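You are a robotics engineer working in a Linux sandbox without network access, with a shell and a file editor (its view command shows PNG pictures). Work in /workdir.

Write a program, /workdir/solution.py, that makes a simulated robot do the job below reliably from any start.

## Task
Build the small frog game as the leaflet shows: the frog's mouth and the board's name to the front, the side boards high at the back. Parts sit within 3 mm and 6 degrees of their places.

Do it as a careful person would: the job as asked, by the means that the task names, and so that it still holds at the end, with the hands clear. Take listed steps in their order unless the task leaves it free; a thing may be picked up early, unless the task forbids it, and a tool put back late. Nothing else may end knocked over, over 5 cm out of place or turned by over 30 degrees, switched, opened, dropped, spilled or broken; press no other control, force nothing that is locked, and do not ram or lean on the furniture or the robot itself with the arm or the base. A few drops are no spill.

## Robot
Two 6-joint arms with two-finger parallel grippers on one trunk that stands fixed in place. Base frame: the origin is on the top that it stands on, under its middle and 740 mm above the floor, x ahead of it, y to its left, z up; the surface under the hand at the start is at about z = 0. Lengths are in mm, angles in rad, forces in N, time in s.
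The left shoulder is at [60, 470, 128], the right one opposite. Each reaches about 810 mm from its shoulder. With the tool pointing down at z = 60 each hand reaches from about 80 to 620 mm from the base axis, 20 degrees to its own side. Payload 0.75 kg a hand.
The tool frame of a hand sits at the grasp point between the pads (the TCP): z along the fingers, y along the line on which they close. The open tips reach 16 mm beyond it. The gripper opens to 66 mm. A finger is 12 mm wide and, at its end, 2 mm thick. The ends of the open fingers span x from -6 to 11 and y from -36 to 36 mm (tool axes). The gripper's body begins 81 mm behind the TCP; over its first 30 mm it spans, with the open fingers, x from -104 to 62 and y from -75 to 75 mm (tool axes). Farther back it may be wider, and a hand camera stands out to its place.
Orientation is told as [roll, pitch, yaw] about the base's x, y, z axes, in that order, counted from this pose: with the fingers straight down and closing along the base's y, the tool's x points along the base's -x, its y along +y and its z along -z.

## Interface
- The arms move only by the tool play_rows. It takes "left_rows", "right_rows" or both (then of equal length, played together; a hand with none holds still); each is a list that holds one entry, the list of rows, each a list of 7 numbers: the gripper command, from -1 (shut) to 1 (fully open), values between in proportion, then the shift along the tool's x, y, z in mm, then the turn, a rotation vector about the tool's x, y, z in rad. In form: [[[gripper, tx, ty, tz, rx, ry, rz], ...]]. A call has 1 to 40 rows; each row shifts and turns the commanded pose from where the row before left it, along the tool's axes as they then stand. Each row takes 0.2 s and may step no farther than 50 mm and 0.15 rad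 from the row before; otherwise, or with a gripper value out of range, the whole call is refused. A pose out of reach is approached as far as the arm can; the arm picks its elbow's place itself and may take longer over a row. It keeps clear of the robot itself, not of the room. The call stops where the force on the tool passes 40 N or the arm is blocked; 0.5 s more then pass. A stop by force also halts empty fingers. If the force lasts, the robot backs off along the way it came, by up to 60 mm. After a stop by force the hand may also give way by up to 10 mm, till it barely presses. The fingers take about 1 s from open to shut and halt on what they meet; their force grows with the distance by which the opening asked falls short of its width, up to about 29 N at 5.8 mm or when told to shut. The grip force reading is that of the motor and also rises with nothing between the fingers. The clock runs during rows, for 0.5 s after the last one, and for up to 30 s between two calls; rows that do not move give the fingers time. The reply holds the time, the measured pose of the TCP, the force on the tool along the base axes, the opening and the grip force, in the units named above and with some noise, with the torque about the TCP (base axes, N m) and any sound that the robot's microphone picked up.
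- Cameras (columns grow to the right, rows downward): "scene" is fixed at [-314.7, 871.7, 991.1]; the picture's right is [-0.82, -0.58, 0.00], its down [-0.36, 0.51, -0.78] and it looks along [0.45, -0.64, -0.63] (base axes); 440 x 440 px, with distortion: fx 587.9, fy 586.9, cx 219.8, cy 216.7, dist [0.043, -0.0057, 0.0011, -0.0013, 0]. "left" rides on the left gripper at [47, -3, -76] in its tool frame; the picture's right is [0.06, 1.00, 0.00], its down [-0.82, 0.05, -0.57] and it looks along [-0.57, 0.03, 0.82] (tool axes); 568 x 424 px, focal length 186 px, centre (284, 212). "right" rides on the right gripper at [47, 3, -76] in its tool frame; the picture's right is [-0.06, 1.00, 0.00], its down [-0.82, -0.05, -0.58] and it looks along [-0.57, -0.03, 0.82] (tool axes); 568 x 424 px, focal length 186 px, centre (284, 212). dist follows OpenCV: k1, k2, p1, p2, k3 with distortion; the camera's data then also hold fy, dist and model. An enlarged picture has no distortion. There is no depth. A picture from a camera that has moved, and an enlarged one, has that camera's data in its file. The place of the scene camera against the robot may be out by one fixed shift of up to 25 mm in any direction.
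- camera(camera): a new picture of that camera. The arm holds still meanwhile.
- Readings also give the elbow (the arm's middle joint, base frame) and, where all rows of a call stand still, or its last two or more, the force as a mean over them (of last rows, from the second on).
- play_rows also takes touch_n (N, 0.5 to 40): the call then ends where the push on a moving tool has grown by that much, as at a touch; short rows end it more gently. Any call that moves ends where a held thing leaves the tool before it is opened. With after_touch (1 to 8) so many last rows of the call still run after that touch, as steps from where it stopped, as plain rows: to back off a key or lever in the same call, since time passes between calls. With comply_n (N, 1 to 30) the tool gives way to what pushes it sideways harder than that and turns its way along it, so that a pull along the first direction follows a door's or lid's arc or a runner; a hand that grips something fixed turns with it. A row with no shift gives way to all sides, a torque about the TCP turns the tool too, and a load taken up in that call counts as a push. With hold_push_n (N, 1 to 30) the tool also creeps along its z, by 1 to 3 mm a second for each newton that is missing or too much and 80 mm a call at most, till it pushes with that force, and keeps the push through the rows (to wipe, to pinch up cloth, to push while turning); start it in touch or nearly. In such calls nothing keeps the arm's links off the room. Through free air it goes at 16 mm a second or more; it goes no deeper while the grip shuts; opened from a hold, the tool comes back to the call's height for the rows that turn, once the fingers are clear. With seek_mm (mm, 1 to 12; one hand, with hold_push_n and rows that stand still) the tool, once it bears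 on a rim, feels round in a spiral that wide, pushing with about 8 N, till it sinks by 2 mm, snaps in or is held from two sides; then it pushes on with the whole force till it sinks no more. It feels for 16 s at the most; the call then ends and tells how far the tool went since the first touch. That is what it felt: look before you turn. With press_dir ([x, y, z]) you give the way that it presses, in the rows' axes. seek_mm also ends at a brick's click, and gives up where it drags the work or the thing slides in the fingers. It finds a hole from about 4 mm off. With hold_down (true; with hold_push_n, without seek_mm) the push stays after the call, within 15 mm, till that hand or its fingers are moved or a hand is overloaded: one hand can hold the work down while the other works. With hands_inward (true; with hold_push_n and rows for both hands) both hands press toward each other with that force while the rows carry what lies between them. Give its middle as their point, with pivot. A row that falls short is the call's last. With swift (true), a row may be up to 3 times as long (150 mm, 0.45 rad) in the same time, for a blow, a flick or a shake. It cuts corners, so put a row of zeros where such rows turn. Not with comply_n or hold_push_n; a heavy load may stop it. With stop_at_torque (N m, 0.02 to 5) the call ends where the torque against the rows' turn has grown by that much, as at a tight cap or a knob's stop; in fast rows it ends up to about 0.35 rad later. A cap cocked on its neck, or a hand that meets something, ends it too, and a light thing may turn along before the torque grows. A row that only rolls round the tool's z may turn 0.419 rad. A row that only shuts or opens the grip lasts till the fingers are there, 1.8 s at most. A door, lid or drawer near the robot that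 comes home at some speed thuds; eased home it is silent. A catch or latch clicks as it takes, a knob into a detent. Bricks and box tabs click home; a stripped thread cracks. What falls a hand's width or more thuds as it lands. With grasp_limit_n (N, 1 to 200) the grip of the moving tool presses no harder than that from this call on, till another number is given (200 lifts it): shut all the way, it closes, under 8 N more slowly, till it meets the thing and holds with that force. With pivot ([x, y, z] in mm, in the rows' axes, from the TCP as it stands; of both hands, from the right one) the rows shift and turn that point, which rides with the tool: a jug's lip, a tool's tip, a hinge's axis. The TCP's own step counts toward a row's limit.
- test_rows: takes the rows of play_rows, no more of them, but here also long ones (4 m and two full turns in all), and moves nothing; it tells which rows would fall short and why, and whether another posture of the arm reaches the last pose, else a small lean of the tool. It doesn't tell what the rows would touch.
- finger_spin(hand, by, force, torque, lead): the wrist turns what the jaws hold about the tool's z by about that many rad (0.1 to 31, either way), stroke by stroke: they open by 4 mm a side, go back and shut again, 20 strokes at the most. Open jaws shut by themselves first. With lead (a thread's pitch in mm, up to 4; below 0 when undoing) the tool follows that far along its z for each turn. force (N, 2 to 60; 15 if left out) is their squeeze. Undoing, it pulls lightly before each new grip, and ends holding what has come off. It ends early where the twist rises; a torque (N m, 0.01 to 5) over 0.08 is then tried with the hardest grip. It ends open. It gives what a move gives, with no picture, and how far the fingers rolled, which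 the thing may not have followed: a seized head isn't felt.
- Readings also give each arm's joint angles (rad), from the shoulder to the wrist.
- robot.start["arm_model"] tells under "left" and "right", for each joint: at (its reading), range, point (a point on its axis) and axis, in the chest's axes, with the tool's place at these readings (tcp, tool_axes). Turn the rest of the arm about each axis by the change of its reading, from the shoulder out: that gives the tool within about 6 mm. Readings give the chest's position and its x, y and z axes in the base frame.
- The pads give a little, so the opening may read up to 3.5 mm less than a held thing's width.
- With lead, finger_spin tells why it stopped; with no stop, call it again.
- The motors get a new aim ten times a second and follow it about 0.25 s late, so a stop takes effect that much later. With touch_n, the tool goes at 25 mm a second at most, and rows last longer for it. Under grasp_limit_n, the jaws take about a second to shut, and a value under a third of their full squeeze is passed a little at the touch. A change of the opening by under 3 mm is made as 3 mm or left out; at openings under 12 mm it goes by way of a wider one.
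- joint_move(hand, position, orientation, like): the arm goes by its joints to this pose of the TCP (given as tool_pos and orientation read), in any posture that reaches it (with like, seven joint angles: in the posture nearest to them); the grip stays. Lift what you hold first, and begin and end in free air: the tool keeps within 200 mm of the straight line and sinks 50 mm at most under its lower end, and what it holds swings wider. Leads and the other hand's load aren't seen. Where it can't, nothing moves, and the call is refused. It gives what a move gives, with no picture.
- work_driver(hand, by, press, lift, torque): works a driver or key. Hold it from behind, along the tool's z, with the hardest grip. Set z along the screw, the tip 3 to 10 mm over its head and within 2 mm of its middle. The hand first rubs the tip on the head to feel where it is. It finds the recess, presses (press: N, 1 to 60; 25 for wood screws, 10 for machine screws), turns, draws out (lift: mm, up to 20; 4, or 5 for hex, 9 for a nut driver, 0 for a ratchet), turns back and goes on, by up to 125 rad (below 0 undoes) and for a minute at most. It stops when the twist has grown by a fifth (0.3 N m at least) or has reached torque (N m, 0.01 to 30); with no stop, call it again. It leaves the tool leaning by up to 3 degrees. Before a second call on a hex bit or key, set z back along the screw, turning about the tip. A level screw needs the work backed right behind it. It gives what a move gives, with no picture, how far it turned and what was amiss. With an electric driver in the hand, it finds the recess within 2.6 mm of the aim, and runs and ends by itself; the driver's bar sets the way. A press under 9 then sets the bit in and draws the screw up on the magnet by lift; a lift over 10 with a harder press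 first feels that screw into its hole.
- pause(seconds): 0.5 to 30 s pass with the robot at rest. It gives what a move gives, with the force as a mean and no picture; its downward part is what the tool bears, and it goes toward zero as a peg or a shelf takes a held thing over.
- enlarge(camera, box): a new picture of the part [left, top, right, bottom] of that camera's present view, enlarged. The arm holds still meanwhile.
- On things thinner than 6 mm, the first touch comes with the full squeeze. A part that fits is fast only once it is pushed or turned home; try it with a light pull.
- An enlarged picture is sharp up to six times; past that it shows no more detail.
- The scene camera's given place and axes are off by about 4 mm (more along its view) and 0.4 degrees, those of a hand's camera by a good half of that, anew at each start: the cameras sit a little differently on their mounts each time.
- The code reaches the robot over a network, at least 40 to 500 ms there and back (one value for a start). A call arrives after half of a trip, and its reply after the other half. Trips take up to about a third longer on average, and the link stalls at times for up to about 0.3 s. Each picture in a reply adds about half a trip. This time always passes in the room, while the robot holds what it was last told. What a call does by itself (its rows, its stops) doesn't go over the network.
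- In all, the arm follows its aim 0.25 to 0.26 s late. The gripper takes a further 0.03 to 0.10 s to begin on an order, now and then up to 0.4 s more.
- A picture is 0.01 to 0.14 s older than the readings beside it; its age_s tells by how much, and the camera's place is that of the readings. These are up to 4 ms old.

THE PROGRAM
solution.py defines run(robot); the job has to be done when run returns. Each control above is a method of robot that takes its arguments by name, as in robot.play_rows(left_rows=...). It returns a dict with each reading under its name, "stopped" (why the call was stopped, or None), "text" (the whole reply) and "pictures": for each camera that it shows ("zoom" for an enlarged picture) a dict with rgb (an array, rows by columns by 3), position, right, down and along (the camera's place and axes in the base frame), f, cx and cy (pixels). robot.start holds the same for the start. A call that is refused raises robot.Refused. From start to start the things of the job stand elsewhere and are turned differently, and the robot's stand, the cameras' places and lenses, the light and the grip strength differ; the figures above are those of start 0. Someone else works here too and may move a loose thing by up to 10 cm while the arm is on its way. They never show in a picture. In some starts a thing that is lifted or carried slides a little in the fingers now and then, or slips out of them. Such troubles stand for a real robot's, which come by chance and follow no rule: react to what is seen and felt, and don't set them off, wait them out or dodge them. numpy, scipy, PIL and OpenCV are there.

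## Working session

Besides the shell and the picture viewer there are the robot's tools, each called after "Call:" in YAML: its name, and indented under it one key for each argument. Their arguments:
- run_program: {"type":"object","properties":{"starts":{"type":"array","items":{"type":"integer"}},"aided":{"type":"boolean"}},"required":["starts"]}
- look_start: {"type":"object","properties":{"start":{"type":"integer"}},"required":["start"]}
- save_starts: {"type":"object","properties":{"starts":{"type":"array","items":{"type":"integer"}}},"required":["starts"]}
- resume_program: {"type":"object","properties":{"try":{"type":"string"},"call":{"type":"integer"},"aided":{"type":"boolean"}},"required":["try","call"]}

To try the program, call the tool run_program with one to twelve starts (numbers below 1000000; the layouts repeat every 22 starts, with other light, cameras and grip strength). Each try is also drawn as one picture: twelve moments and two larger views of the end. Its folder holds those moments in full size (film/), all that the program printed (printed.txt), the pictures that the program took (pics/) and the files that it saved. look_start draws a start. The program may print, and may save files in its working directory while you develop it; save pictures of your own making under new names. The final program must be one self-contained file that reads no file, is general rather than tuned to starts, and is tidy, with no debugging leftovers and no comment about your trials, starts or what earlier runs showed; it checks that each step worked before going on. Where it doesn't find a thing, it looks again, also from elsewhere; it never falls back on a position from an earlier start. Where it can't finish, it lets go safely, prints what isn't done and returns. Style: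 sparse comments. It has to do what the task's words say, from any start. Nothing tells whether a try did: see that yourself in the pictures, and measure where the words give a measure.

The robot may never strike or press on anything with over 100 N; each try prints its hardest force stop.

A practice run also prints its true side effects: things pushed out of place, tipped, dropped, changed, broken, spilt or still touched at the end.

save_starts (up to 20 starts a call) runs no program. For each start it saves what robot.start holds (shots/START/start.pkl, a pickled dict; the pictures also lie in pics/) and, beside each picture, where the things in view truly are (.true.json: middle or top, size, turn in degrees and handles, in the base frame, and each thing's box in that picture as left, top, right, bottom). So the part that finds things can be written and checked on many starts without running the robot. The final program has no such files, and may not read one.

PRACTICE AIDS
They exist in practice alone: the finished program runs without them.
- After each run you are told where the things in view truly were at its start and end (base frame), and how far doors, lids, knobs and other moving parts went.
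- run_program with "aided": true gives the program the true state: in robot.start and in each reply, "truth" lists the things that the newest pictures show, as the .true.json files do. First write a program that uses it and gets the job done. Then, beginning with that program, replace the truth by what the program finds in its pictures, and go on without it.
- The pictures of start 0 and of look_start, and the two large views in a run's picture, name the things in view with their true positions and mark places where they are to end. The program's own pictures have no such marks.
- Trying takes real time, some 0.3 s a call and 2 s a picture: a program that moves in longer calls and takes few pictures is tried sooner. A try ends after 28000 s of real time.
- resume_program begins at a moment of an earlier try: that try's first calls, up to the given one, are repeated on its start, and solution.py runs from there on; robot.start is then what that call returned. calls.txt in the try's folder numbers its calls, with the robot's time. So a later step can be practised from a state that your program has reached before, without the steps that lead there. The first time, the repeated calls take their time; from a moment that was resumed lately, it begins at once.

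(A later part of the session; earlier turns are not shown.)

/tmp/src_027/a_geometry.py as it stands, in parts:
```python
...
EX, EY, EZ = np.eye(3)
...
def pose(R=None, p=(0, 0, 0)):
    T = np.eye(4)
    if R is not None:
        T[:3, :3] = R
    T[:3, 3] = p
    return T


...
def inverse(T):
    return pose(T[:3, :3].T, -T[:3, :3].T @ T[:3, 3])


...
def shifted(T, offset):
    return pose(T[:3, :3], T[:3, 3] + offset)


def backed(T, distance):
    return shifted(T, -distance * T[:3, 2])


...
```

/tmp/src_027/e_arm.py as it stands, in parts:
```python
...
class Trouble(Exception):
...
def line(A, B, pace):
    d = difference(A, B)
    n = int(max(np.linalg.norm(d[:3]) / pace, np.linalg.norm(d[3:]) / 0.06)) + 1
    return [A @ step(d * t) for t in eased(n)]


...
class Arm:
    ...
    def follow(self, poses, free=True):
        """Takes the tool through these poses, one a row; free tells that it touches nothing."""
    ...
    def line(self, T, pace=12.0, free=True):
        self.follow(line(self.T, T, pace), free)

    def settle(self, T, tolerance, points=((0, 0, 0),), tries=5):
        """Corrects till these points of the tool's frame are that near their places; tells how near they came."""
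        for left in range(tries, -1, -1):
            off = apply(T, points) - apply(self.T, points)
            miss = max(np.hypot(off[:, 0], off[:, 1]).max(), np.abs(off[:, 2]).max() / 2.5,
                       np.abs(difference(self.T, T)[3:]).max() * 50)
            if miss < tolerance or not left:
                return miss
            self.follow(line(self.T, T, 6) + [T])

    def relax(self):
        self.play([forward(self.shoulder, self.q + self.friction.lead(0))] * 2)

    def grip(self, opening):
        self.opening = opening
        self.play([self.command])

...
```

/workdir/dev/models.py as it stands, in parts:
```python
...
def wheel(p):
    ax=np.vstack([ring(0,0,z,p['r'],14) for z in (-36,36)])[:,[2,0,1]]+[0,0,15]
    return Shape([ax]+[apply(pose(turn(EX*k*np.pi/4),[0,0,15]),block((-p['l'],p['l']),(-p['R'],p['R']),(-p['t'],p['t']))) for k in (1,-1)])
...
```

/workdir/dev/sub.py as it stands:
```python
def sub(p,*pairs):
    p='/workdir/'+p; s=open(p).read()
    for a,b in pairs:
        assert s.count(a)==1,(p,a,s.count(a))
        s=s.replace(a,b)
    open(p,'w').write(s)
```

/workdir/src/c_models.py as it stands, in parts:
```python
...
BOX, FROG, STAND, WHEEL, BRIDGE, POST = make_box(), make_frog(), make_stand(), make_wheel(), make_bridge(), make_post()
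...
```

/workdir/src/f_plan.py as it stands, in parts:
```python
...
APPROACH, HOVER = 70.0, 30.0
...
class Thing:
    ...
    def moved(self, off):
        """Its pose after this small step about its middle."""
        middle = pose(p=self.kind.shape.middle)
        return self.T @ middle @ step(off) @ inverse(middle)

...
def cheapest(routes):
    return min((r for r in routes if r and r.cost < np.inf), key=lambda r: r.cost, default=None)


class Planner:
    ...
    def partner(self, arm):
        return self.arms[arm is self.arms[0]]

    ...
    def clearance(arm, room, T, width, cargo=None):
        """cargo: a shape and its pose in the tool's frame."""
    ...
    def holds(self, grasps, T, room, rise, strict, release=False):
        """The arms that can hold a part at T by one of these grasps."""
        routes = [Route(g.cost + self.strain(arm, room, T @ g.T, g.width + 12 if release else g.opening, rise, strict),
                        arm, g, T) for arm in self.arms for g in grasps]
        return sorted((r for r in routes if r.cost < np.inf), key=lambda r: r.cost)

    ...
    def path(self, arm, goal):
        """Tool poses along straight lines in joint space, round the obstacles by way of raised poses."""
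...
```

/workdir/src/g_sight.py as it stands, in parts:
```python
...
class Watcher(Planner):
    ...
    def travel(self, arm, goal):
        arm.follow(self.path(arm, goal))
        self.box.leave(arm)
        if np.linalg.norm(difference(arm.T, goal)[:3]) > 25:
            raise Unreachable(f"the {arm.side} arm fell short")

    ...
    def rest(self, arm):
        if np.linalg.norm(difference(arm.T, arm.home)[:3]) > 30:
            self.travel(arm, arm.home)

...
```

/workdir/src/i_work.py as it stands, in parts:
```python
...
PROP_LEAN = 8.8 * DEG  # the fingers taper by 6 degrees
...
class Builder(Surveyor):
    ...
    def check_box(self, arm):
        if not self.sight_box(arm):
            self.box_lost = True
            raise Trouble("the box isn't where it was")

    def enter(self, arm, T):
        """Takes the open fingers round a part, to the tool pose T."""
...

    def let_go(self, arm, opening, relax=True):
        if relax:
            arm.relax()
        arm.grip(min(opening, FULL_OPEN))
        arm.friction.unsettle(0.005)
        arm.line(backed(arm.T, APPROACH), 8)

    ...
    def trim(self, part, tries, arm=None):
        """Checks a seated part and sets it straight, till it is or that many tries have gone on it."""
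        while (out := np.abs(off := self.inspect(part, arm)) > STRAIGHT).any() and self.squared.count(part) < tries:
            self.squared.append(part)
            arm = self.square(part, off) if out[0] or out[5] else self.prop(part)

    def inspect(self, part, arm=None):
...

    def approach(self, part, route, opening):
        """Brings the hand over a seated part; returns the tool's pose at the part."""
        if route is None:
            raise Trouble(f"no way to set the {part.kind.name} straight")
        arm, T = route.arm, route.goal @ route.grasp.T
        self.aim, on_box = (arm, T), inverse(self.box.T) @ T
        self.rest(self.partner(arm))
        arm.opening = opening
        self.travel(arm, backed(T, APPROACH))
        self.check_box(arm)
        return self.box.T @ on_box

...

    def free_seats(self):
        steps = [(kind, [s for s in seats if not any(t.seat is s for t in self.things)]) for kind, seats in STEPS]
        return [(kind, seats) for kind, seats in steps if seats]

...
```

Call:
resume_program:
  try: "027_start3"
  call: 598
  aided: true

```text
start 3: the program ran to its end; ended at 1469 s after 248 calls; force stops 0; side effects: none; picture: runs/035_start3/film.png
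truly, at the start (base frame, mm): frog game box middle [273.0, 43.0, 44.0], turned -85.0 degrees; grooved corner post middle [197.0, -290.0, 35.0], turned -144.0 degrees; grooved corner post middle [263.0, -316.0, 35.0], turned -144.0 degrees; grooved corner post middle [320.0, -393.0, 35.0], turned 98.0 degrees; grooved corner post middle [374.0, -258.0, 35.0], turned -175.0 degrees; green name board middle [235.0, 356.0, 60.0], turned 0.0 degrees; red side board middle [234.0, 308.0, 40.0], turned 0.0 degrees; red side board middle [234.0, 260.0, 40.0], turned 0.0 degrees; green iron frog middle [59.0, -122.0, 30.0], turned -65.0 degrees; black mill stand middle [1.0, -284.0, 22.0], turned -51.0 degrees; brass paddle wheel middle [248.0, -453.0, 15.0], turned -160.0 degrees; black iron bridge middle [174.0, -384.0, 19.0], turned -12.0 degrees; black iron bridge middle [212.0, -225.0, 19.0], turned 178.0 degrees; frog game leaflet middle [556.0, 7.0, 133.0], turned -92.0 degrees; wooden board holder middle [234.0, 308.0, 10.0], turned -90.0 degrees
truly, at the end (base frame, mm): frog game box middle [273.0, 43.0, 44.0], turned -85.0 degrees; grooved corner post middle [403.0, -89.0, 105.0], turned -85.0 degrees; grooved corner post middle [167.0, -110.0, 105.0], turned -177.0 degrees; grooved corner post middle [378.0, 196.0, 105.0], turned -86.0 degrees; grooved corner post middle [143.0, 175.0, 105.0], turned -175.0 degrees; green name board middle [390.0, 53.0, 124.0], turned -85.0 degrees; red side board middle [285.0, -99.0, 104.0], turned 5.0 degrees; red side board middle [259.0, 186.0, 104.0], turned 5.0 degrees; green iron frog middle [281.0, 44.0, 100.0], turned -85.0 degrees; black mill stand middle [207.0, 38.0, 92.0], turned 95.0 degrees; brass paddle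 wheel middle [207.0, 38.0, 103.0], turned 95.0 degrees; black iron bridge middle [221.0, -53.0, 89.0], turned -86.0 degrees; black iron bridge middle [206.0, 130.0, 89.0], turned -85.0 degrees; wooden board holder middle [234.0, 308.0, 10.0], turned -91.0 degrees; frog game leaflet middle [556.0, 7.0, 133.0], turned -92.0 degrees
calls 846 pics 75 real 268 cpu 22
```

```bash
cd /workdir; grep -E "TRIAL|STOP|Error|inspected|SQUARE|PROP|rouble" runs/035_start3/log.txt | cut -c1-220
```

```text
[601]  inspected paddle wheel off -2.7 turned 8.3 [([207.0, 40.0, 103.0], 95.0, 9)]
[601] SQUARE paddle wheel
[612] TRIAL
[615]  inspected paddle wheel off 2.0 turned 8.4 [([207.0, 36.0, 103.0], 95.0, 9)]
[615] SQUARE paddle wheel
[627]  inspected paddle wheel off 0.5 turned 9.1 [([208.0, 37.0, 103.0], 95.0, 9)]
[627] PROP paddle wheel
[639]  inspected paddle wheel off 0.5 turned 3.5 [([207.0, 37.0, 103.0], 95.0, 3)]
[643]  inspected paddle wheel off -0.2 turned 1.6 [([207.0, 37.0, 103.0], 95.0, 3)]
[646]  inspected paddle wheel off 0.7 turned 1.6 [([207.0, 37.0, 103.0], 95.0, 3)]
[646] SQUARE paddle wheel
[655] TRIAL
[658]  inspected paddle wheel off -2.3 turned 8.4 [([207.0, 40.0, 103.0], 95.0, 9)]
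[658] SQUARE paddle wheel
[670]  inspected paddle wheel off -0.4 turned -7.9 [([208.0, 38.0, 103.0], 95.0, 9)]
[670] PROP paddle wheel
[682]  inspected paddle wheel off 0.1 turned 4.3 [([207.0, 38.0, 103.0], 95.0, 3)]
[686]  inspected paddle wheel off -0.3 turned 2.3 [([207.0, 38.0, 103.0], 95.0, 3)]
[689]  inspected paddle wheel off -0.0 turned 2.3 [([207.0, 38.0, 103.0], 95.0, 3)]
[689] SQUARE paddle wheel
[699] TRIAL
[702]  inspected paddle wheel off 1.8 turned -9.5 [([208.0, 36.0, 103.0], 94.0, 9)]
[702] SQUARE paddle wheel
[715]  inspected paddle wheel off 0.9 turned 4.8 [([207.0, 37.0, 103.0], 95.0, 4)]
[715] PROP paddle wheel
[726]  inspected paddle wheel off 0.8 turned 4.1 [([207.0, 37.0, 103.0], 95.0, 3)]
[730]  inspected paddle wheel off 1.1 turned 2.1 [([207.0, 37.0, 103.0], 95.0, 3)]
[733]  inspected paddle wheel off 1.1 turned 2.2 [([207.0, 37.0, 103.0], 95.0, 3)]
[733] SQUARE paddle wheel
[742] TRIAL
[745]  inspected paddle wheel off -3.0 turned -9.4 [([208.0, 40.0, 103.0], 95.0, 9)]
[745] SQUARE paddle wheel
[756]  inspected paddle wheel off 0.5 turned -9.4 [([207.0, 37.0, 103.0], 95.0, 9)]
[756] PROP paddle wheel
[767]  inspected paddle wheel off 1.3 turned 3.7 [([207.0, 37.0, 103.0], 95.0, 3)]
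[771]  inspected paddle wheel off 0.7 turned 2.5 [([207.0, 37.0, 103.0], 95.0, 3)]
[774]  inspected paddle wheel off 1.0 turned 2.4 [([207.0, 37.0, 103.0], 95.0, 3)]
[774] SQUARE paddle wheel
[786] TRIAL
[789]  inspected paddle wheel off 0.9 turned 8.5 [([208.0, 37.0, 103.0], 95.0, 9)]
[789] PROP paddle wheel
[800]  inspected paddle wheel off 0.4 turned 4.1 [([207.0, 37.0, 103.0], 95.0, 3)]
[804]  inspected paddle wheel off 1.0 turned 1.9 [([207.0, 37.0, 103.0], 95.0, 3)]
[807]  inspected paddle wheel off 0.7 turned 1.9 [([207.0, 37.0, 103.0], 95.0, 3)]
[807] SQUARE paddle wheel
[816] TRIAL
[819]  inspected paddle wheel off -1.8 turned 8.5 [([207.0, 40.0, 103.0], 95.0, 9)]
[819] SQUARE paddle wheel
[830]  inspected paddle wheel off -0.3 turned 7.0 [([207.0, 38.0, 103.0], 95.0, 2)]
[830] PROP paddle wheel
[842]  inspected paddle wheel off -0.3 turned 4.1 [([207.0, 38.0, 103.0], 95.0, 3)]
[846]  inspected paddle wheel off -0.1 turned 2.1 [([207.0, 38.0, 103.0], 95.0, 3)]
```

```bash
cd /workdir; python - <<'E'
import sys; sys.path.insert(0,'dev')
from sub import sub
s=open('src/i_work.py').read()
a=s.index('    def approach(self'); b=s.index('    def free_seats')
s=s[:a]+'''    def approach(self, part, route):
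        """Takes the open fingers round a seated part; returns the arm and its pose."""
        if route is None:
            raise Trouble(f"no way to set the {part.kind.name} straight")
        arm, T = self.aim = route.arm, route.goal @ route.grasp.T
        on_box = inverse(self.box.T) @ T
        self.rest(self.partner(arm))
        arm.opening = route.grasp.width + 12
        self.travel(arm, backed(T, APPROACH))
        self.check_box(arm)
        self.enter(arm, self.box.T @ on_box)
        return arm, self.box.T @ on_box

    def square(self, part, off):
        """Grips a part that is off in its seat's play, and takes it to the middle."""
        arm, _ = self.approach(part, cheapest(self.holds(part.kind.twists, part.moved(off), self.room(part), 0, False, True)))
        opening = arm.opening
        arm.grip(0)
        arm.settle(part.T @ inverse(part.moved(off)) @ arm.T, 0.8, tries=2, free=False)
        self.let_go(arm, opening)
        return arm

    def prop(self, wheel):
        """Pushes the wheel upright with the flat of a finger, and its axle to the side of the slot, where it can't roll."""
        room, pushes = self.room(wheel), {}
        for sign in (1, -1):
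            push = 11 * sign * np.cross(wheel.T[:3, 0], EZ)
            for route in self.holds(WHEEL.twists, wheel.moved(np.eye(6)[3] * sign * PROP_LEAN), room, 0, False, True):
                if self.clearance(route.arm, room, shifted(route.goal @ route.grasp.T, push), 44) > 1:
                    pushes[route] = push
        route = cheapest(pushes)
        arm, T = self.approach(wheel, route)
        arm.line(shifted(T, pushes[route]), 1.5, free=False)
        arm.grip(50)
        arm.line(T, 3, free=False)
        arm.line(backed(T, APPROACH), 8)
        return arm

'''+s[b:]
open('src/i_work.py','w').write(s)
sub('src/i_work.py',
('''            arm = self.square(part, off) if out[0] or out[5] else self.prop(part)
''','''            arm = self.square(part, off) if out[0] or out[5] else arm
            arm = self.prop(part) if part.kind is WHEEL else arm
'''),
('''    def let_go(self, arm, opening, relax=True):
        if relax:
            arm.relax()
''','''    def let_go(self, arm, opening):
        arm.relax()
'''))
sub('src/e_arm.py',
('def settle(self, T, tolerance, points=((0, 0, 0),), tries=5):','def settle(self, T, tolerance, points=((0, 0, 0),), tries=5, free=True):'),
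('self.follow(line(self.T, T, 6) + [T])','self.follow(line(self.T, T, 6) + [T], free)'))
E
dev/build.sh dev; cat dev/dry.py | head -70
```

```text
dev 2057 lines
import sys; sys.path.insert(0,'/workdir/dev')
from lib import *
def world(s,things=None):
    W=Watcher(FakeRobot(s)); W.things=[]
    for k,T in things or truth_things(ALL[s]):
        if k is BOX: W.box.put_box(T); W.things.append(Thing(k,T,W.box))
        else: W.things.append(Thing(k,T))
    for a in W.arms: a.read=a.home
    return W
def tilt(T): return round(np.arccos(-T[2,2])/DEG)
def dry(W):
    out=[]
    def go(a,T):
        try: p=W.path(a,T); n=len(p)
        except Trouble as e: out.append('NOPATH'); n=0
        a.read=T; return n
    for kind,seats in STEPS:
        seats=list(seats)
        while seats:
            try: r,t=W.next_move(kind,seats)
            except Trouble: out.append(f'NOROUTE {kind.name}'); break
            a=r.arm; o=W.partner(a)
            if o.read is not o.home: go(o,o.home)
            T=t.T@r.grasp.T; a.opening=a.width=r.grasp.opening; go(a,backed(T,APPROACH)); a.read=T; t.put(t.T,a); t.grasp=r.grasp; a.opening=0; a.width=r.grasp.width; a.read=shifted(T,30*EZ)
            txt=f'{kind.name[:2]}{a.side[0].upper()}{tilt(T)}'+'*'*(not r.grasp.firm)
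            if r.taker:
                go(a,r.goal@r.grasp.T); b=r.taker.arm; b.opening=b.width=30; B=r.goal@r.taker.grasp.T; go(b,backed(B,APPROACH)); b.read=B; t.put(t.T,b); b.opening=0;b.width=6; a.opening=a.width=30; a.read=backed(a.read,APPROACH); go(a,a.home)
                txt+=f'[{r.grasp.T[0,3]:.0f}]>H{tilt(B)}[{r.taker.grasp.T[0,3]:.0f}]({r.cost:.0f})'; a=b; r=W.onward(t,seats,[Route(0,b,r.taker.grasp)],False)
            T=r.goal@r.grasp.T; go(a,shifted(T,((kind.depth if r.seat is not None else 0)+HOVER)*EZ))
            if kind in BOARDS:
                n=t.T[:3,1]; o=W.partner(a); W.travel=go
                try: W.face(o,t); txt+=f' w{np.arccos(abs(o.read[:3,:3]@AIM@n))/DEG:.0f}/{np.arccos(abs(o.read[:3,1]@t.T[:3,0]))/DEG:.0f}'
                except Trouble: txt+=' NOVIEW'
            a.read=T; t.put(r.goal,W.box); a.opening=a.width=r.grasp.width+12; a.read=backed(T,APPROACH)
            if r.seat is not None: t.seat=r.seat; seats=[s for s in seats if s is not r.seat]
            out.append(txt+('~' if r.seat is None else '')+f'({r.cost:.0f})')
    return out
if __name__=='__main__':
    for s in map(int,sys.argv[1:]):
        t0=time.time(); print(s,' '.join(dry(world(s))),f'{time.time()-t0:.0f}s',flush=True)
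```

Call:
run_program:
  starts: [22,26,27,28,29,31,32,33,34,35,37,40]
  aided: true

```text
start 22: the program ran to its end; ended at 2367 s after 902 calls; force stops 0; side effects: none; picture: runs/036_start22/film.png
truly, at the start (base frame, mm): frog game box middle [247.0, 74.0, 44.0], turned -83.0 degrees; grooved corner post middle [391.0, -274.0, 35.0], turned 93.0 degrees; grooved corner post middle [294.0, -349.0, 35.0], turned -101.0 degrees; grooved corner post middle [347.0, -326.0, 35.0], turned 46.0 degrees; grooved corner post middle [49.0, -306.0, 35.0], turned -89.0 degrees; green name board middle [311.0, 398.0, 60.0], turned 20.0 degrees; red side board middle [327.0, 353.0, 40.0], turned 20.0 degrees; red side board middle [344.0, 308.0, 40.0], turned 20.0 degrees; green iron frog middle [303.0, -184.0, 30.0], turned -58.0 degrees; black mill stand middle [467.0, -374.0, 22.0], turned 151.0 degrees; brass paddle wheel middle [477.0, -235.0, 15.0], turned -145.0 degrees; black iron bridge middle [170.0, -218.0, 19.0], turned 119.0 degrees; black iron bridge middle [165.0, -360.0, 19.0], turned 20.0 degrees; frog game leaflet middle [591.0, 104.0, 133.0], turned -85.0 degrees; wooden board holder middle [327.0, 353.0, 10.0], turned -70.0 degrees
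truly, at the end (base frame, mm): frog game box middle [247.0, 74.0, 44.0], turned -83.0 degrees; grooved corner post middle [381.0, -54.0, 105.0], turned 7.0 degrees; grooved corner post middle [146.0, -82.0, 105.0], turned 97.0 degrees; grooved corner post middle [347.0, 230.0, 105.0], turned -83.0 degrees; grooved corner post middle [112.0, 202.0, 105.0], turned 7.0 degrees; green name board middle [363.0, 89.0, 124.0], turned -83.0 degrees; red side board middle [265.0, -67.0, 104.0], turned 7.0 degrees; red side board middle [228.0, 216.0, 104.0], turned 7.0 degrees; green iron frog middle [254.0, 74.0, 100.0], turned -83.0 degrees; black mill stand middle [182.0, 66.0, 92.0], turned -83.0 degrees; brass paddle wheel middle [182.0, 65.0, 103.0], turned -83.0 degrees; black iron bridge middle [198.0, -24.0, 89.0], turned 97.0 degrees; black iron bridge middle [177.0, 157.0, 89.0], turned -83.0 degrees; wooden board holder middle [327.0, 353.0, 10.0], turned -71.0 degrees
the bridge has shifted in the hand
stopped in row 11 (right hand): the held thing left the tool; the commanded pose is now the measured one
the post has slipped out of the hand
the post has shifted in the hand
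stopped in row 8 (right hand): the held thing left the tool; the commanded pose is now the measured one
the post has slipped out of the hand
not found: post
no way to bring the post to its seat
the side board won't go in
the frog game is built
calls 902 pics 284 real 2630 cpu 558

start 26: the program ran to its end; ended at 1386 s after 564 calls; force stops 0; side effects: none; picture: runs/036_start26/film.png
truly, at the start (base frame, mm): frog game box middle [278.0, 29.0, 44.0], turned -176.0 degrees; grooved corner post middle [278.0, -348.0, 35.0], turned -50.0 degrees; grooved corner post middle [366.0, -203.0, 35.0], turned 77.0 degrees; grooved corner post middle [404.0, -451.0, 35.0], turned 139.0 degrees; grooved corner post middle [428.0, -170.0, 35.0], turned 176.0 degrees; green name board middle [391.0, 355.0, 60.0], turned -3.0 degrees; red side board middle [389.0, 307.0, 40.0], turned -3.0 degrees; red side board middle [386.0, 259.0, 40.0], turned -3.0 degrees; green iron frog middle [241.0, -248.0, 30.0], turned -115.0 degrees; black mill stand middle [378.0, -301.0, 22.0], turned -147.0 degrees; brass paddle wheel middle [531.0, -455.0, 15.0], turned -108.0 degrees; black iron bridge middle [275.0, -163.0, 19.0], turned -26.0 degrees; black iron bridge middle [215.0, -444.0, 19.0], turned -21.0 degrees; wooden board holder middle [389.0, 307.0, 10.0], turned -93.0 degrees; frog game leaflet middle [624.0, -29.0, 133.0], turned -79.0 degrees
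truly, at the end (base frame, mm): frog game box middle [278.0, 29.0, 44.0], turned -176.0 degrees; grooved corner post middle [143.0, -99.0, 105.0], turned 92.0 degrees; grooved corner post middle [127.0, 137.0, 105.0], turned -176.0 degrees; grooved corner post middle [412.0, 157.0, 105.0], turned -86.0 degrees; grooved corner post middle [429.0, -78.0, 105.0], turned 94.0 degrees; green name board middle [286.0, -89.0, 124.0], turned -176.0 degrees; red side board middle [136.0, 20.0, 104.0], turned -86.0 degrees; red side board middle [420.0, 40.0, 104.0], turned -86.0 degrees; green iron frog middle [278.0, 20.0, 100.0], turned -176.0 degrees; black mill stand middle [273.0, 93.0, 92.0], turned 4.0 degrees; brass paddle wheel middle [273.0, 93.0, 103.0], turned 4.0 degrees; black iron bridge middle [365.0, 95.0, 89.0], turned 4.0 degrees; black iron bridge middle [182.0, 82.0, 89.0], turned -176.0 degrees; wooden board holder middle [389.0, 309.0, 10.0], turned -93.0 degrees
the frog game is built
calls 564 pics 190 real 1822 cpu 335

start 27: the program ran to its end; ended at 990 s after 469 calls; force stops 0; side effects: none; picture: runs/036_start27/film.png
truly, at the start (base frame, mm): frog game box middle [301.0, -15.0, 44.0], turned -91.0 degrees; grooved corner post middle [315.0, -252.0, 35.0], turned -70.0 degrees; grooved corner post middle [32.0, -98.0, 35.0], turned -166.0 degrees; grooved corner post middle [414.0, -242.0, 35.0], turned -93.0 degrees; grooved corner post middle [486.0, -233.0, 35.0], turned 150.0 degrees; green name board middle [183.0, 316.0, 60.0], turned 10.0 degrees; red side board middle [191.0, 269.0, 40.0], turned 10.0 degrees; red side board middle [200.0, 222.0, 40.0], turned 10.0 degrees; green iron frog middle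 [228.0, -247.0, 30.0], turned -109.0 degrees; black mill stand middle [266.0, -455.0, 22.0], turned -83.0 degrees; brass paddle wheel middle [162.0, -347.0, 15.0], turned -66.0 degrees; black iron bridge middle [100.0, -95.0, 19.0], turned -15.0 degrees; black iron bridge middle [349.0, -378.0, 19.0], turned -114.0 degrees; wooden board holder middle [191.0, 269.0, 10.0], turned -80.0 degrees
truly, at the end (base frame, mm): frog game box middle [301.0, -15.0, 44.0], turned -91.0 degrees; grooved corner post middle [185.0, 130.0, 105.0], turned -89.0 degrees; grooved corner post middle [421.0, 126.0, 105.0], turned -92.0 degrees; grooved corner post middle [417.0, -160.0, 105.0], turned 89.0 degrees; grooved corner post middle [181.0, -156.0, 105.0], turned 85.0 degrees; green name board middle [419.0, -16.0, 124.0], turned -91.0 degrees; red side board middle [300.0, -159.0, 104.0], turned -1.0 degrees; red side board middle [304.0, 128.0, 104.0], turned -1.0 degrees; green iron frog middle [309.0, -16.0, 100.0], turned -91.0 degrees; black mill stand middle [236.0, -14.0, 92.0], turned 89.0 degrees; brass paddle wheel middle [236.0, -13.0, 103.0], turned 89.0 degrees; black iron bridge middle [239.0, -106.0, 89.0], turned 89.0 degrees; black iron bridge middle [242.0, 78.0, 89.0], turned 89.0 degrees; wooden board holder middle [190.0, 273.0, 10.0], turned -80.0 degrees
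stopped in row 11 (right hand): the held thing left the tool; the commanded pose is now the measured one
the mill stand has slipped out of the hand
the left arm fell short
the frog game is built
calls 469 pics 150 real 1339 cpu 171

start 28: the program ran to its end; ended at 999 s after 479 calls; force stops 0; side effects: none; picture: runs/036_start28/film.png
truly, at the start (base frame, mm): frog game box middle [265.0, -6.0, 44.0], turned 17.0 degrees; grooved corner post middle [396.0, -238.0, 35.0], turned -148.0 degrees; grooved corner post middle [449.0, -216.0, 35.0], turned 76.0 degrees; grooved corner post middle [508.0, -219.0, 35.0], turned 49.0 degrees; grooved corner post middle [456.0, -283.0, 35.0], turned -76.0 degrees; green name board middle [335.0, 354.0, 60.0], turned 8.0 degrees; red side board middle [341.0, 307.0, 40.0], turned 8.0 degrees; red side board middle [348.0, 259.0, 40.0], turned 8.0 degrees; green iron frog middle [244.0, -264.0, 30.0], turned -86.0 degrees; black mill stand middle [318.0, -245.0, 22.0], turned -90.0 degrees; brass paddle wheel middle [140.0, -281.0, 15.0], turned 76.0 degrees; black iron bridge middle [348.0, -458.0, 19.0], turned -132.0 degrees; black iron bridge middle [517.0, -352.0, 19.0], turned -167.0 degrees; frog game leaflet middle [605.0, 47.0, 133.0], turned -82.0 degrees; wooden board holder middle [341.0, 307.0, 10.0], turned -82.0 degrees
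truly, at the end (base frame, mm): frog game box middle [265.0, -6.0, 44.0], turned 17.0 degrees; grooved corner post middle [367.0, 149.0, 105.0], turned -163.0 degrees; grooved corner post middle [93.0, 66.0, 105.0], turned 15.0 degrees; grooved corner post middle [162.0, -160.0, 105.0], turned 19.0 degrees; grooved corner post middle [436.0, -78.0, 105.0], turned -73.0 degrees; green name board middle [230.0, 107.0, 124.0], turned 17.0 degrees; red side board middle [126.0, -47.0, 104.0], turned 107.0 degrees; red side board middle [400.0, 37.0, 104.0], turned 107.0 degrees; green iron frog middle [262.0, 3.0, 100.0], turned 17.0 degrees; black mill stand middle [284.0, -68.0, 92.0], turned -163.0 degrees; brass paddle wheel middle [284.0, -69.0, 103.0], turned -163.0 degrees; black iron bridge middle [370.0, -37.0, 89.0], turned 17.0 degrees; black iron bridge middle [195.0, -90.0, 89.0], turned -164.0 degrees; wooden board holder middle [341.0, 307.0, 10.0], turned -82.0 degrees
the frog game is built
calls 479 pics 159 real 1234 cpu 142

start 29: the program ran to its end; ended at 1128 s after 550 calls; force stops 0; side effects: none; picture: runs/036_start29/film.png
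truly, at the start (base frame, mm): frog game box middle [353.0, 24.0, 44.0], turned -87.0 degrees; grooved corner post middle [451.0, -321.0, 35.0], turned 170.0 degrees; grooved corner post middle [344.0, -472.0, 35.0], turned -29.0 degrees; grooved corner post middle [381.0, -361.0, 35.0], turned -52.0 degrees; grooved corner post middle [363.0, -237.0, 35.0], turned 117.0 degrees; green name board middle [277.0, 363.0, 60.0], turned 7.0 degrees; red side board middle [283.0, 315.0, 40.0], turned 7.0 degrees; red side board middle [289.0, 268.0, 40.0], turned 7.0 degrees; green iron frog middle [238.0, -203.0, 30.0], turned 147.0 degrees; black mill stand middle [269.0, -336.0, 22.0], turned -31.0 degrees; brass paddle wheel middle [596.0, -335.0, 15.0], turned 2.0 degrees; black iron bridge middle [437.0, -230.0, 19.0], turned 155.0 degrees; black iron bridge middle [67.0, -239.0, 19.0], turned 115.0 degrees; wooden board holder middle [283.0, 315.0, 10.0], turned -83.0 degrees; frog game leaflet middle [645.0, 102.0, 133.0], turned -91.0 degrees
truly, at the end (base frame, mm): frog game box middle [353.0, 24.0, 44.0], turned -87.0 degrees; grooved corner post middle [478.0, -113.0, 105.0], turned 3.0 degrees; grooved corner post middle [464.0, 173.0, 105.0], turned 93.0 degrees; grooved corner post middle [228.0, 161.0, 105.0], turned 92.0 degrees; grooved corner post middle [242.0, -125.0, 105.0], turned 92.0 degrees; green name board middle [471.0, 30.0, 124.0], turned -87.0 degrees; red side board middle [360.0, -119.0, 104.0], turned 3.0 degrees; red side board middle [347.0, 167.0, 104.0], turned 3.0 degrees; green iron frog middle [362.0, 25.0, 100.0], turned -87.0 degrees; black mill stand middle [288.0, 20.0, 92.0], turned 93.0 degrees; brass paddle wheel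 middle [287.0, 21.0, 103.0], turned 93.0 degrees; black iron bridge middle [289.0, 113.0, 89.0], turned 94.0 degrees; black iron bridge middle [298.0, -71.0, 89.0], turned 92.0 degrees; wooden board holder middle [284.0, 313.0, 10.0], turned -84.0 degrees
stopped in row 11 (right hand): the held thing left the tool; the commanded pose is now the measured one
the frog has slipped out of the hand
the left arm fell short
the frog game is built
calls 550 pics 173 real 1459 cpu 198

start 31: the program ran to its end; ended at 1248 s after 626 calls; force stops 0; side effects: none; picture: runs/036_start31/film.png
truly, at the start (base frame, mm): frog game box middle [358.0, -19.0, 44.0], turned -92.0 degrees; grooved corner post middle [506.0, -255.0, 35.0], turned 160.0 degrees; grooved corner post middle [220.0, -390.0, 35.0], turned 109.0 degrees; grooved corner post middle [473.0, -460.0, 35.0], turned -27.0 degrees; grooved corner post middle [363.0, -224.0, 35.0], turned 123.0 degrees; green name board middle [373.0, 344.0, 60.0], turned -27.0 degrees; red side board middle [351.0, 302.0, 40.0], turned -27.0 degrees; red side board middle [328.0, 259.0, 40.0], turned -27.0 degrees; green iron frog middle [276.0, -283.0, 30.0], turned 101.0 degrees; black mill stand middle [123.0, -103.0, 22.0], turned 60.0 degrees; brass paddle wheel middle [427.0, -282.0, 15.0], turned 84.0 degrees; black iron bridge middle [530.0, -347.0, 19.0], turned 175.0 degrees; black iron bridge middle [388.0, -367.0, 19.0], turned -35.0 degrees; frog game leaflet middle [636.0, 15.0, 133.0], turned -83.0 degrees; wooden board holder middle [351.0, 302.0, 10.0], turned -117.0 degrees
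truly, at the end (base frame, mm): frog game box middle [359.0, -18.0, 44.0], turned -92.0 degrees; grooved corner post middle [480.0, 121.0, 105.0], turned -2.0 degrees; grooved corner post middle [237.0, -158.0, 105.0], turned 88.0 degrees; grooved corner post middle [472.0, -164.0, 105.0], turned 89.0 degrees; grooved corner post middle [244.0, 128.0, 105.0], turned 88.0 degrees; green name board middle [476.0, -22.0, 124.0], turned -92.0 degrees; red side board middle [355.0, -160.0, 104.0], turned -1.0 degrees; red side board middle [361.0, 125.0, 104.0], turned -1.0 degrees; green iron frog middle [367.0, -18.0, 100.0], turned -92.0 degrees; black mill stand middle [293.0, -16.0, 92.0], turned -91.0 degrees; brass paddle wheel middle [293.0, -17.0, 103.0], turned 89.0 degrees; black iron bridge middle [301.0, 75.0, 89.0], turned -91.0 degrees; black iron bridge middle [297.0, -109.0, 89.0], turned 89.0 degrees; wooden board holder middle [350.0, 300.0, 10.0], turned -117.0 degrees
the paddle wheel won't go in
the paddle wheel has shifted in the hand
the bridge has shifted in the hand
the side board won't go in
the frog game is built
calls 626 pics 195 real 1638 cpu 188

start 32: the program ran to its end; ended at 1223 s after 547 calls; force stops 0; side effects: none; picture: runs/036_start32/film.png
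truly, at the start (base frame, mm): frog game box middle [333.0, 31.0, 44.0], turned -92.0 degrees; grooved corner post middle [547.0, -371.0, 35.0], turned 42.0 degrees; grooved corner post middle [488.0, -446.0, 35.0], turned -14.0 degrees; grooved corner post middle [519.0, -140.0, 35.0], turned 173.0 degrees; grooved corner post middle [222.0, -228.0, 35.0], turned -43.0 degrees; green name board middle [337.0, 341.0, 60.0], turned -19.0 degrees; red side board middle [321.0, 296.0, 40.0], turned -19.0 degrees; red side board middle [306.0, 251.0, 40.0], turned -19.0 degrees; green iron frog middle [367.0, -219.0, 30.0], turned 119.0 degrees; black mill stand middle [462.0, -321.0, 22.0], turned -5.0 degrees; brass paddle wheel middle [225.0, -328.0, 15.0], turned 77.0 degrees; black iron bridge middle [239.0, -486.0, 19.0], turned 163.0 degrees; black iron bridge middle [131.0, -228.0, 19.0], turned 89.0 degrees; wooden board holder middle [321.0, 296.0, 10.0], turned -109.0 degrees; frog game leaflet middle [651.0, 45.0, 133.0], turned -91.0 degrees
truly, at the end (base frame, mm): frog game box middle [333.0, 31.0, 44.0], turned -92.0 degrees; grooved corner post middle [456.0, 170.0, 105.0], turned -93.0 degrees; grooved corner post middle [209.0, -107.0, 105.0], turned -91.0 degrees; grooved corner post middle [220.0, 179.0, 105.0], turned -179.0 degrees; grooved corner post middle [445.0, -116.0, 105.0], turned 175.0 degrees; green name board middle [450.0, 27.0, 124.0], turned -92.0 degrees; red side board middle [326.0, -110.0, 104.0], turned -2.0 degrees; red side board middle [337.0, 175.0, 104.0], turned -2.0 degrees; green iron frog middle [341.0, 32.0, 100.0], turned -92.0 degrees; black mill stand middle [267.0, 34.0, 92.0], turned -92.0 degrees; brass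 paddle wheel middle [267.0, 33.0, 103.0], turned -92.0 degrees; black iron bridge middle [270.0, -58.0, 89.0], turned -92.0 degrees; black iron bridge middle [276.0, 125.0, 89.0], turned -92.0 degrees; wooden board holder middle [321.0, 296.0, 10.0], turned -109.0 degrees
the name board isn't where it was
the frog game is built
calls 547 pics 174 real 1793 cpu 357

start 33: the program ran to its end; ended at 1265 s after 544 calls; force stops 0; side effects: none; picture: runs/036_start33/film.png
truly, at the start (base frame, mm): frog game box middle [350.0, 27.0, 44.0], turned -89.0 degrees; grooved corner post middle [383.0, -247.0, 35.0], turned -81.0 degrees; grooved corner post middle [448.0, -182.0, 35.0], turned -114.0 degrees; grooved corner post middle [472.0, -317.0, 35.0], turned 30.0 degrees; grooved corner post middle [118.0, -315.0, 35.0], turned -145.0 degrees; green name board middle [296.0, 353.0, 60.0], turned -3.0 degrees; red side board middle [294.0, 305.0, 40.0], turned -3.0 degrees; red side board middle [292.0, 257.0, 40.0], turned -3.0 degrees; green iron frog middle [238.0, -201.0, 30.0], turned -112.0 degrees; black mill stand middle [590.0, -359.0, 22.0], turned 60.0 degrees; brass paddle wheel middle [88.0, -252.0, 15.0], turned -167.0 degrees; black iron bridge middle [312.0, -420.0, 19.0], turned 25.0 degrees; black iron bridge middle [255.0, -336.0, 19.0], turned -158.0 degrees; frog game leaflet middle [619.0, 65.0, 133.0], turned -94.0 degrees; wooden board holder middle [294.0, 305.0, 10.0], turned -93.0 degrees
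truly, at the end (base frame, mm): frog game box middle [350.0, 27.0, 44.0], turned -89.0 degrees; grooved corner post middle [230.0, 167.0, 105.0], turned -90.0 degrees; grooved corner post middle [471.0, -113.0, 105.0], turned -177.0 degrees; grooved corner post middle [466.0, 172.0, 105.0], turned -91.0 degrees; grooved corner post middle [235.0, -119.0, 105.0], turned 1.0 degrees; green name board middle [468.0, 30.0, 124.0], turned -89.0 degrees; red side board middle [352.0, -116.0, 104.0], turned 1.0 degrees; red side board middle [347.0, 170.0, 104.0], turned 2.0 degrees; green iron frog middle [359.0, 27.0, 100.0], turned -89.0 degrees; black mill stand middle [285.0, 26.0, 92.0], turned 91.0 degrees; brass paddle wheel middle [284.0, 27.0, 103.0], turned -89.0 degrees; black iron bridge middle [288.0, 118.0, 89.0], turned -89.0 degrees; black iron bridge middle [292.0, -66.0, 89.0], turned -89.0 degrees; wooden board holder middle [294.0, 301.0, 10.0], turned -95.0 degrees
the post won't go in
the post has shifted in the hand
the name board isn't where it was
the left arm fell short
the side board isn't where it was
the frog game is built
calls 544 pics 169 real 1856 cpu 344

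start 34: the program ran to its end; ended at 1338 s after 593 calls; force stops 0; side effects: none; picture: runs/036_start34/film.png
truly, at the start (base frame, mm): frog game box middle [315.0, 30.0, 44.0], turned -87.0 degrees; grooved corner post middle [197.0, -476.0, 35.0], turned -96.0 degrees; grooved corner post middle [245.0, -252.0, 35.0], turned -16.0 degrees; grooved corner post middle [502.0, -271.0, 35.0], turned -84.0 degrees; grooved corner post middle [232.0, -394.0, 35.0], turned 159.0 degrees; green name board middle [248.0, 358.0, 60.0], turned 5.0 degrees; red side board middle [252.0, 311.0, 40.0], turned 5.0 degrees; red side board middle [256.0, 263.0, 40.0], turned 5.0 degrees; green iron frog middle [370.0, -198.0, 30.0], turned 74.0 degrees; black mill stand middle [339.0, -447.0, 22.0], turned -145.0 degrees; brass paddle wheel middle [416.0, -351.0, 15.0], turned -19.0 degrees; black iron bridge middle [62.0, -281.0, 19.0], turned -97.0 degrees; black iron bridge middle [548.0, -207.0, 19.0], turned -93.0 degrees; wooden board holder middle [252.0, 311.0, 10.0], turned -85.0 degrees; frog game leaflet middle [619.0, 80.0, 133.0], turned -81.0 degrees
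truly, at the end (base frame, mm): frog game box middle [315.0, 30.0, 44.0], turned -87.0 degrees; grooved corner post middle [205.0, -118.0, 105.0], turned 94.0 degrees; grooved corner post middle [440.0, -106.0, 105.0], turned -87.0 degrees; grooved corner post middle [425.0, 179.0, 105.0], turned -180.0 degrees; grooved corner post middle [189.0, 168.0, 105.0], turned 3.0 degrees; green name board middle [432.0, 37.0, 124.0], turned -87.0 degrees; red side board middle [323.0, -111.0, 104.0], turned 3.0 degrees; red side board middle [306.0, 174.0, 104.0], turned 3.0 degrees; green iron frog middle [324.0, 32.0, 100.0], turned -87.0 degrees; black mill stand middle [249.0, 28.0, 92.0], turned -87.0 degrees; brass paddle wheel middle [249.0, 27.0, 103.0], turned -87.0 degrees; black iron bridge middle [251.0, 120.0, 89.0], turned 93.0 degrees; black iron bridge middle [260.0, -64.0, 89.0], turned 93.0 degrees; wooden board holder middle [252.0, 311.0, 10.0], turned -85.0 degrees
the post has shifted in the hand
the frog game is built
calls 593 pics 177 real 1559 cpu 167

start 35: the program ran to its end; ended at 1184 s after 586 calls; force stops 0; side effects: none; picture: runs/036_start35/film.png
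truly, at the start (base frame, mm): frog game box middle [355.0, 11.0, 44.0], turned -92.0 degrees; grooved corner post middle [228.0, -310.0, 35.0], turned -127.0 degrees; grooved corner post middle [444.0, -277.0, 35.0], turned 171.0 degrees; grooved corner post middle [426.0, -185.0, 35.0], turned 110.0 degrees; grooved corner post middle [472.0, -357.0, 35.0], turned 38.0 degrees; green name board middle [365.0, 352.0, 60.0], turned -9.0 degrees; red side board middle [358.0, 304.0, 40.0], turned -9.0 degrees; red side board middle [350.0, 257.0, 40.0], turned -9.0 degrees; green iron frog middle [175.0, -220.0, 30.0], turned 74.0 degrees; black mill stand middle [316.0, -227.0, 22.0], turned -74.0 degrees; brass paddle wheel middle [552.0, -400.0, 15.0], turned -65.0 degrees; black iron bridge middle [105.0, 16.0, 19.0], turned -80.0 degrees; black iron bridge middle [234.0, -413.0, 19.0], turned -107.0 degrees; frog game leaflet middle [619.0, -37.0, 133.0], turned -89.0 degrees; wooden board holder middle [358.0, 304.0, 10.0], turned -99.0 degrees
truly, at the end (base frame, mm): frog game box middle [355.0, 11.0, 44.0], turned -92.0 degrees; grooved corner post middle [477.0, 150.0, 105.0], turned -90.0 degrees; grooved corner post middle [468.0, -135.0, 105.0], turned 3.0 degrees; grooved corner post middle [232.0, -127.0, 105.0], turned -2.0 degrees; grooved corner post middle [242.0, 158.0, 105.0], turned -2.0 degrees; green name board middle [473.0, 7.0, 124.0], turned -92.0 degrees; red side board middle [349.0, -131.0, 104.0], turned -2.0 degrees; red side board middle [359.0, 153.0, 104.0], turned -2.0 degrees; green iron frog middle [363.0, 12.0, 100.0], turned -92.0 degrees; black mill stand middle [290.0, 14.0, 92.0], turned -92.0 degrees; brass paddle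 wheel middle [289.0, 13.0, 103.0], turned 88.0 degrees; black iron bridge middle [298.0, 106.0, 89.0], turned -92.0 degrees; black iron bridge middle [292.0, -78.0, 89.0], turned 88.0 degrees; wooden board holder middle [358.0, 305.0, 10.0], turned -99.0 degrees
the left arm fell short
the frog game is built
calls 586 pics 182 real 1497 cpu 201

start 37: the program ran to its end; ended at 1007 s after 489 calls; force stops 0; side effects: none; picture: runs/036_start37/film.png
truly, at the start (base frame, mm): frog game box middle [345.0, -36.0, 44.0], turned -93.0 degrees; grooved corner post middle [223.0, -253.0, 35.0], turned -31.0 degrees; grooved corner post middle [188.0, -452.0, 35.0], turned 123.0 degrees; grooved corner post middle [538.0, -419.0, 35.0], turned -126.0 degrees; grooved corner post middle [443.0, -435.0, 35.0], turned 117.0 degrees; green name board middle [268.0, 275.0, 60.0], turned -9.0 degrees; red side board middle [260.0, 228.0, 40.0], turned -9.0 degrees; red side board middle [253.0, 180.0, 40.0], turned -9.0 degrees; green iron frog middle [284.0, -353.0, 30.0], turned -92.0 degrees; black mill stand middle [321.0, -267.0, 22.0], turned -172.0 degrees; brass paddle wheel middle [430.0, -277.0, 15.0], turned -150.0 degrees; black iron bridge middle [204.0, -378.0, 19.0], turned 177.0 degrees; black iron bridge middle [626.0, -284.0, 19.0], turned -95.0 degrees; wooden board holder middle [260.0, 228.0, 10.0], turned -99.0 degrees; frog game leaflet middle [654.0, 40.0, 133.0], turned -85.0 degrees
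truly, at the end (base frame, mm): frog game box middle [345.0, -36.0, 44.0], turned -93.0 degrees; grooved corner post middle [220.0, -173.0, 105.0], turned -96.0 degrees; grooved corner post middle [471.0, 101.0, 105.0], turned 84.0 degrees; grooved corner post middle [236.0, 113.0, 105.0], turned -90.0 degrees; green name board middle [463.0, -42.0, 124.0], turned -93.0 degrees; red side board middle [338.0, -180.0, 104.0], turned -3.0 degrees; red side board middle [353.0, 108.0, 104.0], turned -3.0 degrees; green iron frog middle [354.0, -37.0, 100.0], turned -93.0 degrees; black mill stand middle [281.0, -33.0, 92.0], turned 87.0 degrees; brass paddle wheel middle [280.0, -34.0, 103.0], turned -93.0 degrees; black iron bridge middle [281.0, -125.0, 89.0], turned 87.0 degrees; black iron bridge middle [290.0, 59.0, 89.0], turned -93.0 degrees; wooden board holder middle [260.0, 229.0, 10.0], turned -99.0 degrees
the left arm fell short
stopped in row 9 (right hand): the held thing left the tool; the commanded pose is now the measured one
the frog has slipped out of the hand
the frog game is built
calls 489 pics 157 real 1414 cpu 190

start 40: the program ran to its end; ended at 1119 s after 574 calls; force stops 0; side effects: none; picture: runs/036_start40/film.png
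truly, at the start (base frame, mm): frog game box middle [343.0, 7.0, 44.0], turned -86.0 degrees; grooved corner post middle [514.0, -382.0, 35.0], turned -27.0 degrees; grooved corner post middle [382.0, -410.0, 35.0], turned -132.0 degrees; grooved corner post middle [633.0, -315.0, 35.0], turned 20.0 degrees; grooved corner post middle [507.0, -304.0, 35.0], turned 166.0 degrees; green name board middle [341.0, 334.0, 60.0], turned -2.0 degrees; red side board middle [340.0, 286.0, 40.0], turned -2.0 degrees; red side board middle [338.0, 238.0, 40.0], turned -2.0 degrees; green iron frog middle [285.0, -251.0, 30.0], turned -128.0 degrees; black mill stand middle [225.0, -414.0, 22.0], turned -5.0 degrees; brass paddle wheel middle [287.0, -348.0, 15.0], turned 173.0 degrees; black iron bridge middle [93.0, -123.0, 19.0], turned 47.0 degrees; black iron bridge middle [397.0, -281.0, 19.0], turned 24.0 degrees; wooden board holder middle [340.0, 286.0, 10.0], turned -92.0 degrees; frog game leaflet middle [655.0, -1.0, 133.0], turned -92.0 degrees
truly, at the end (base frame, mm): frog game box middle [343.0, 7.0, 44.0], turned -86.0 degrees; grooved corner post middle [470.0, -128.0, 105.0], turned -88.0 degrees; grooved corner post middle [450.0, 157.0, 105.0], turned 4.0 degrees; grooved corner post middle [234.0, -144.0, 105.0], turned 4.0 degrees; grooved corner post middle [215.0, 142.0, 105.0], turned -178.0 degrees; green name board middle [460.0, 15.0, 124.0], turned -86.0 degrees; red side board middle [332.0, 148.0, 104.0], turned 4.0 degrees; red side board middle [351.0, -135.0, 104.0], turned 4.0 degrees; green iron frog middle [350.0, 7.0, 100.0], turned -86.0 degrees; black mill stand middle [277.0, 3.0, 92.0], turned -86.0 degrees; brass paddle wheel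 middle [276.0, 3.0, 103.0], turned -86.0 degrees; black iron bridge middle [289.0, -89.0, 89.0], turned 94.0 degrees; black iron bridge middle [276.0, 94.0, 89.0], turned -86.0 degrees; wooden board holder middle [340.0, 289.0, 10.0], turned -93.0 degrees
the left arm fell short
the mill stand was missed
the mill stand isn't where it was
the frog game is built
calls 574 pics 173 real 1414 cpu 181
```

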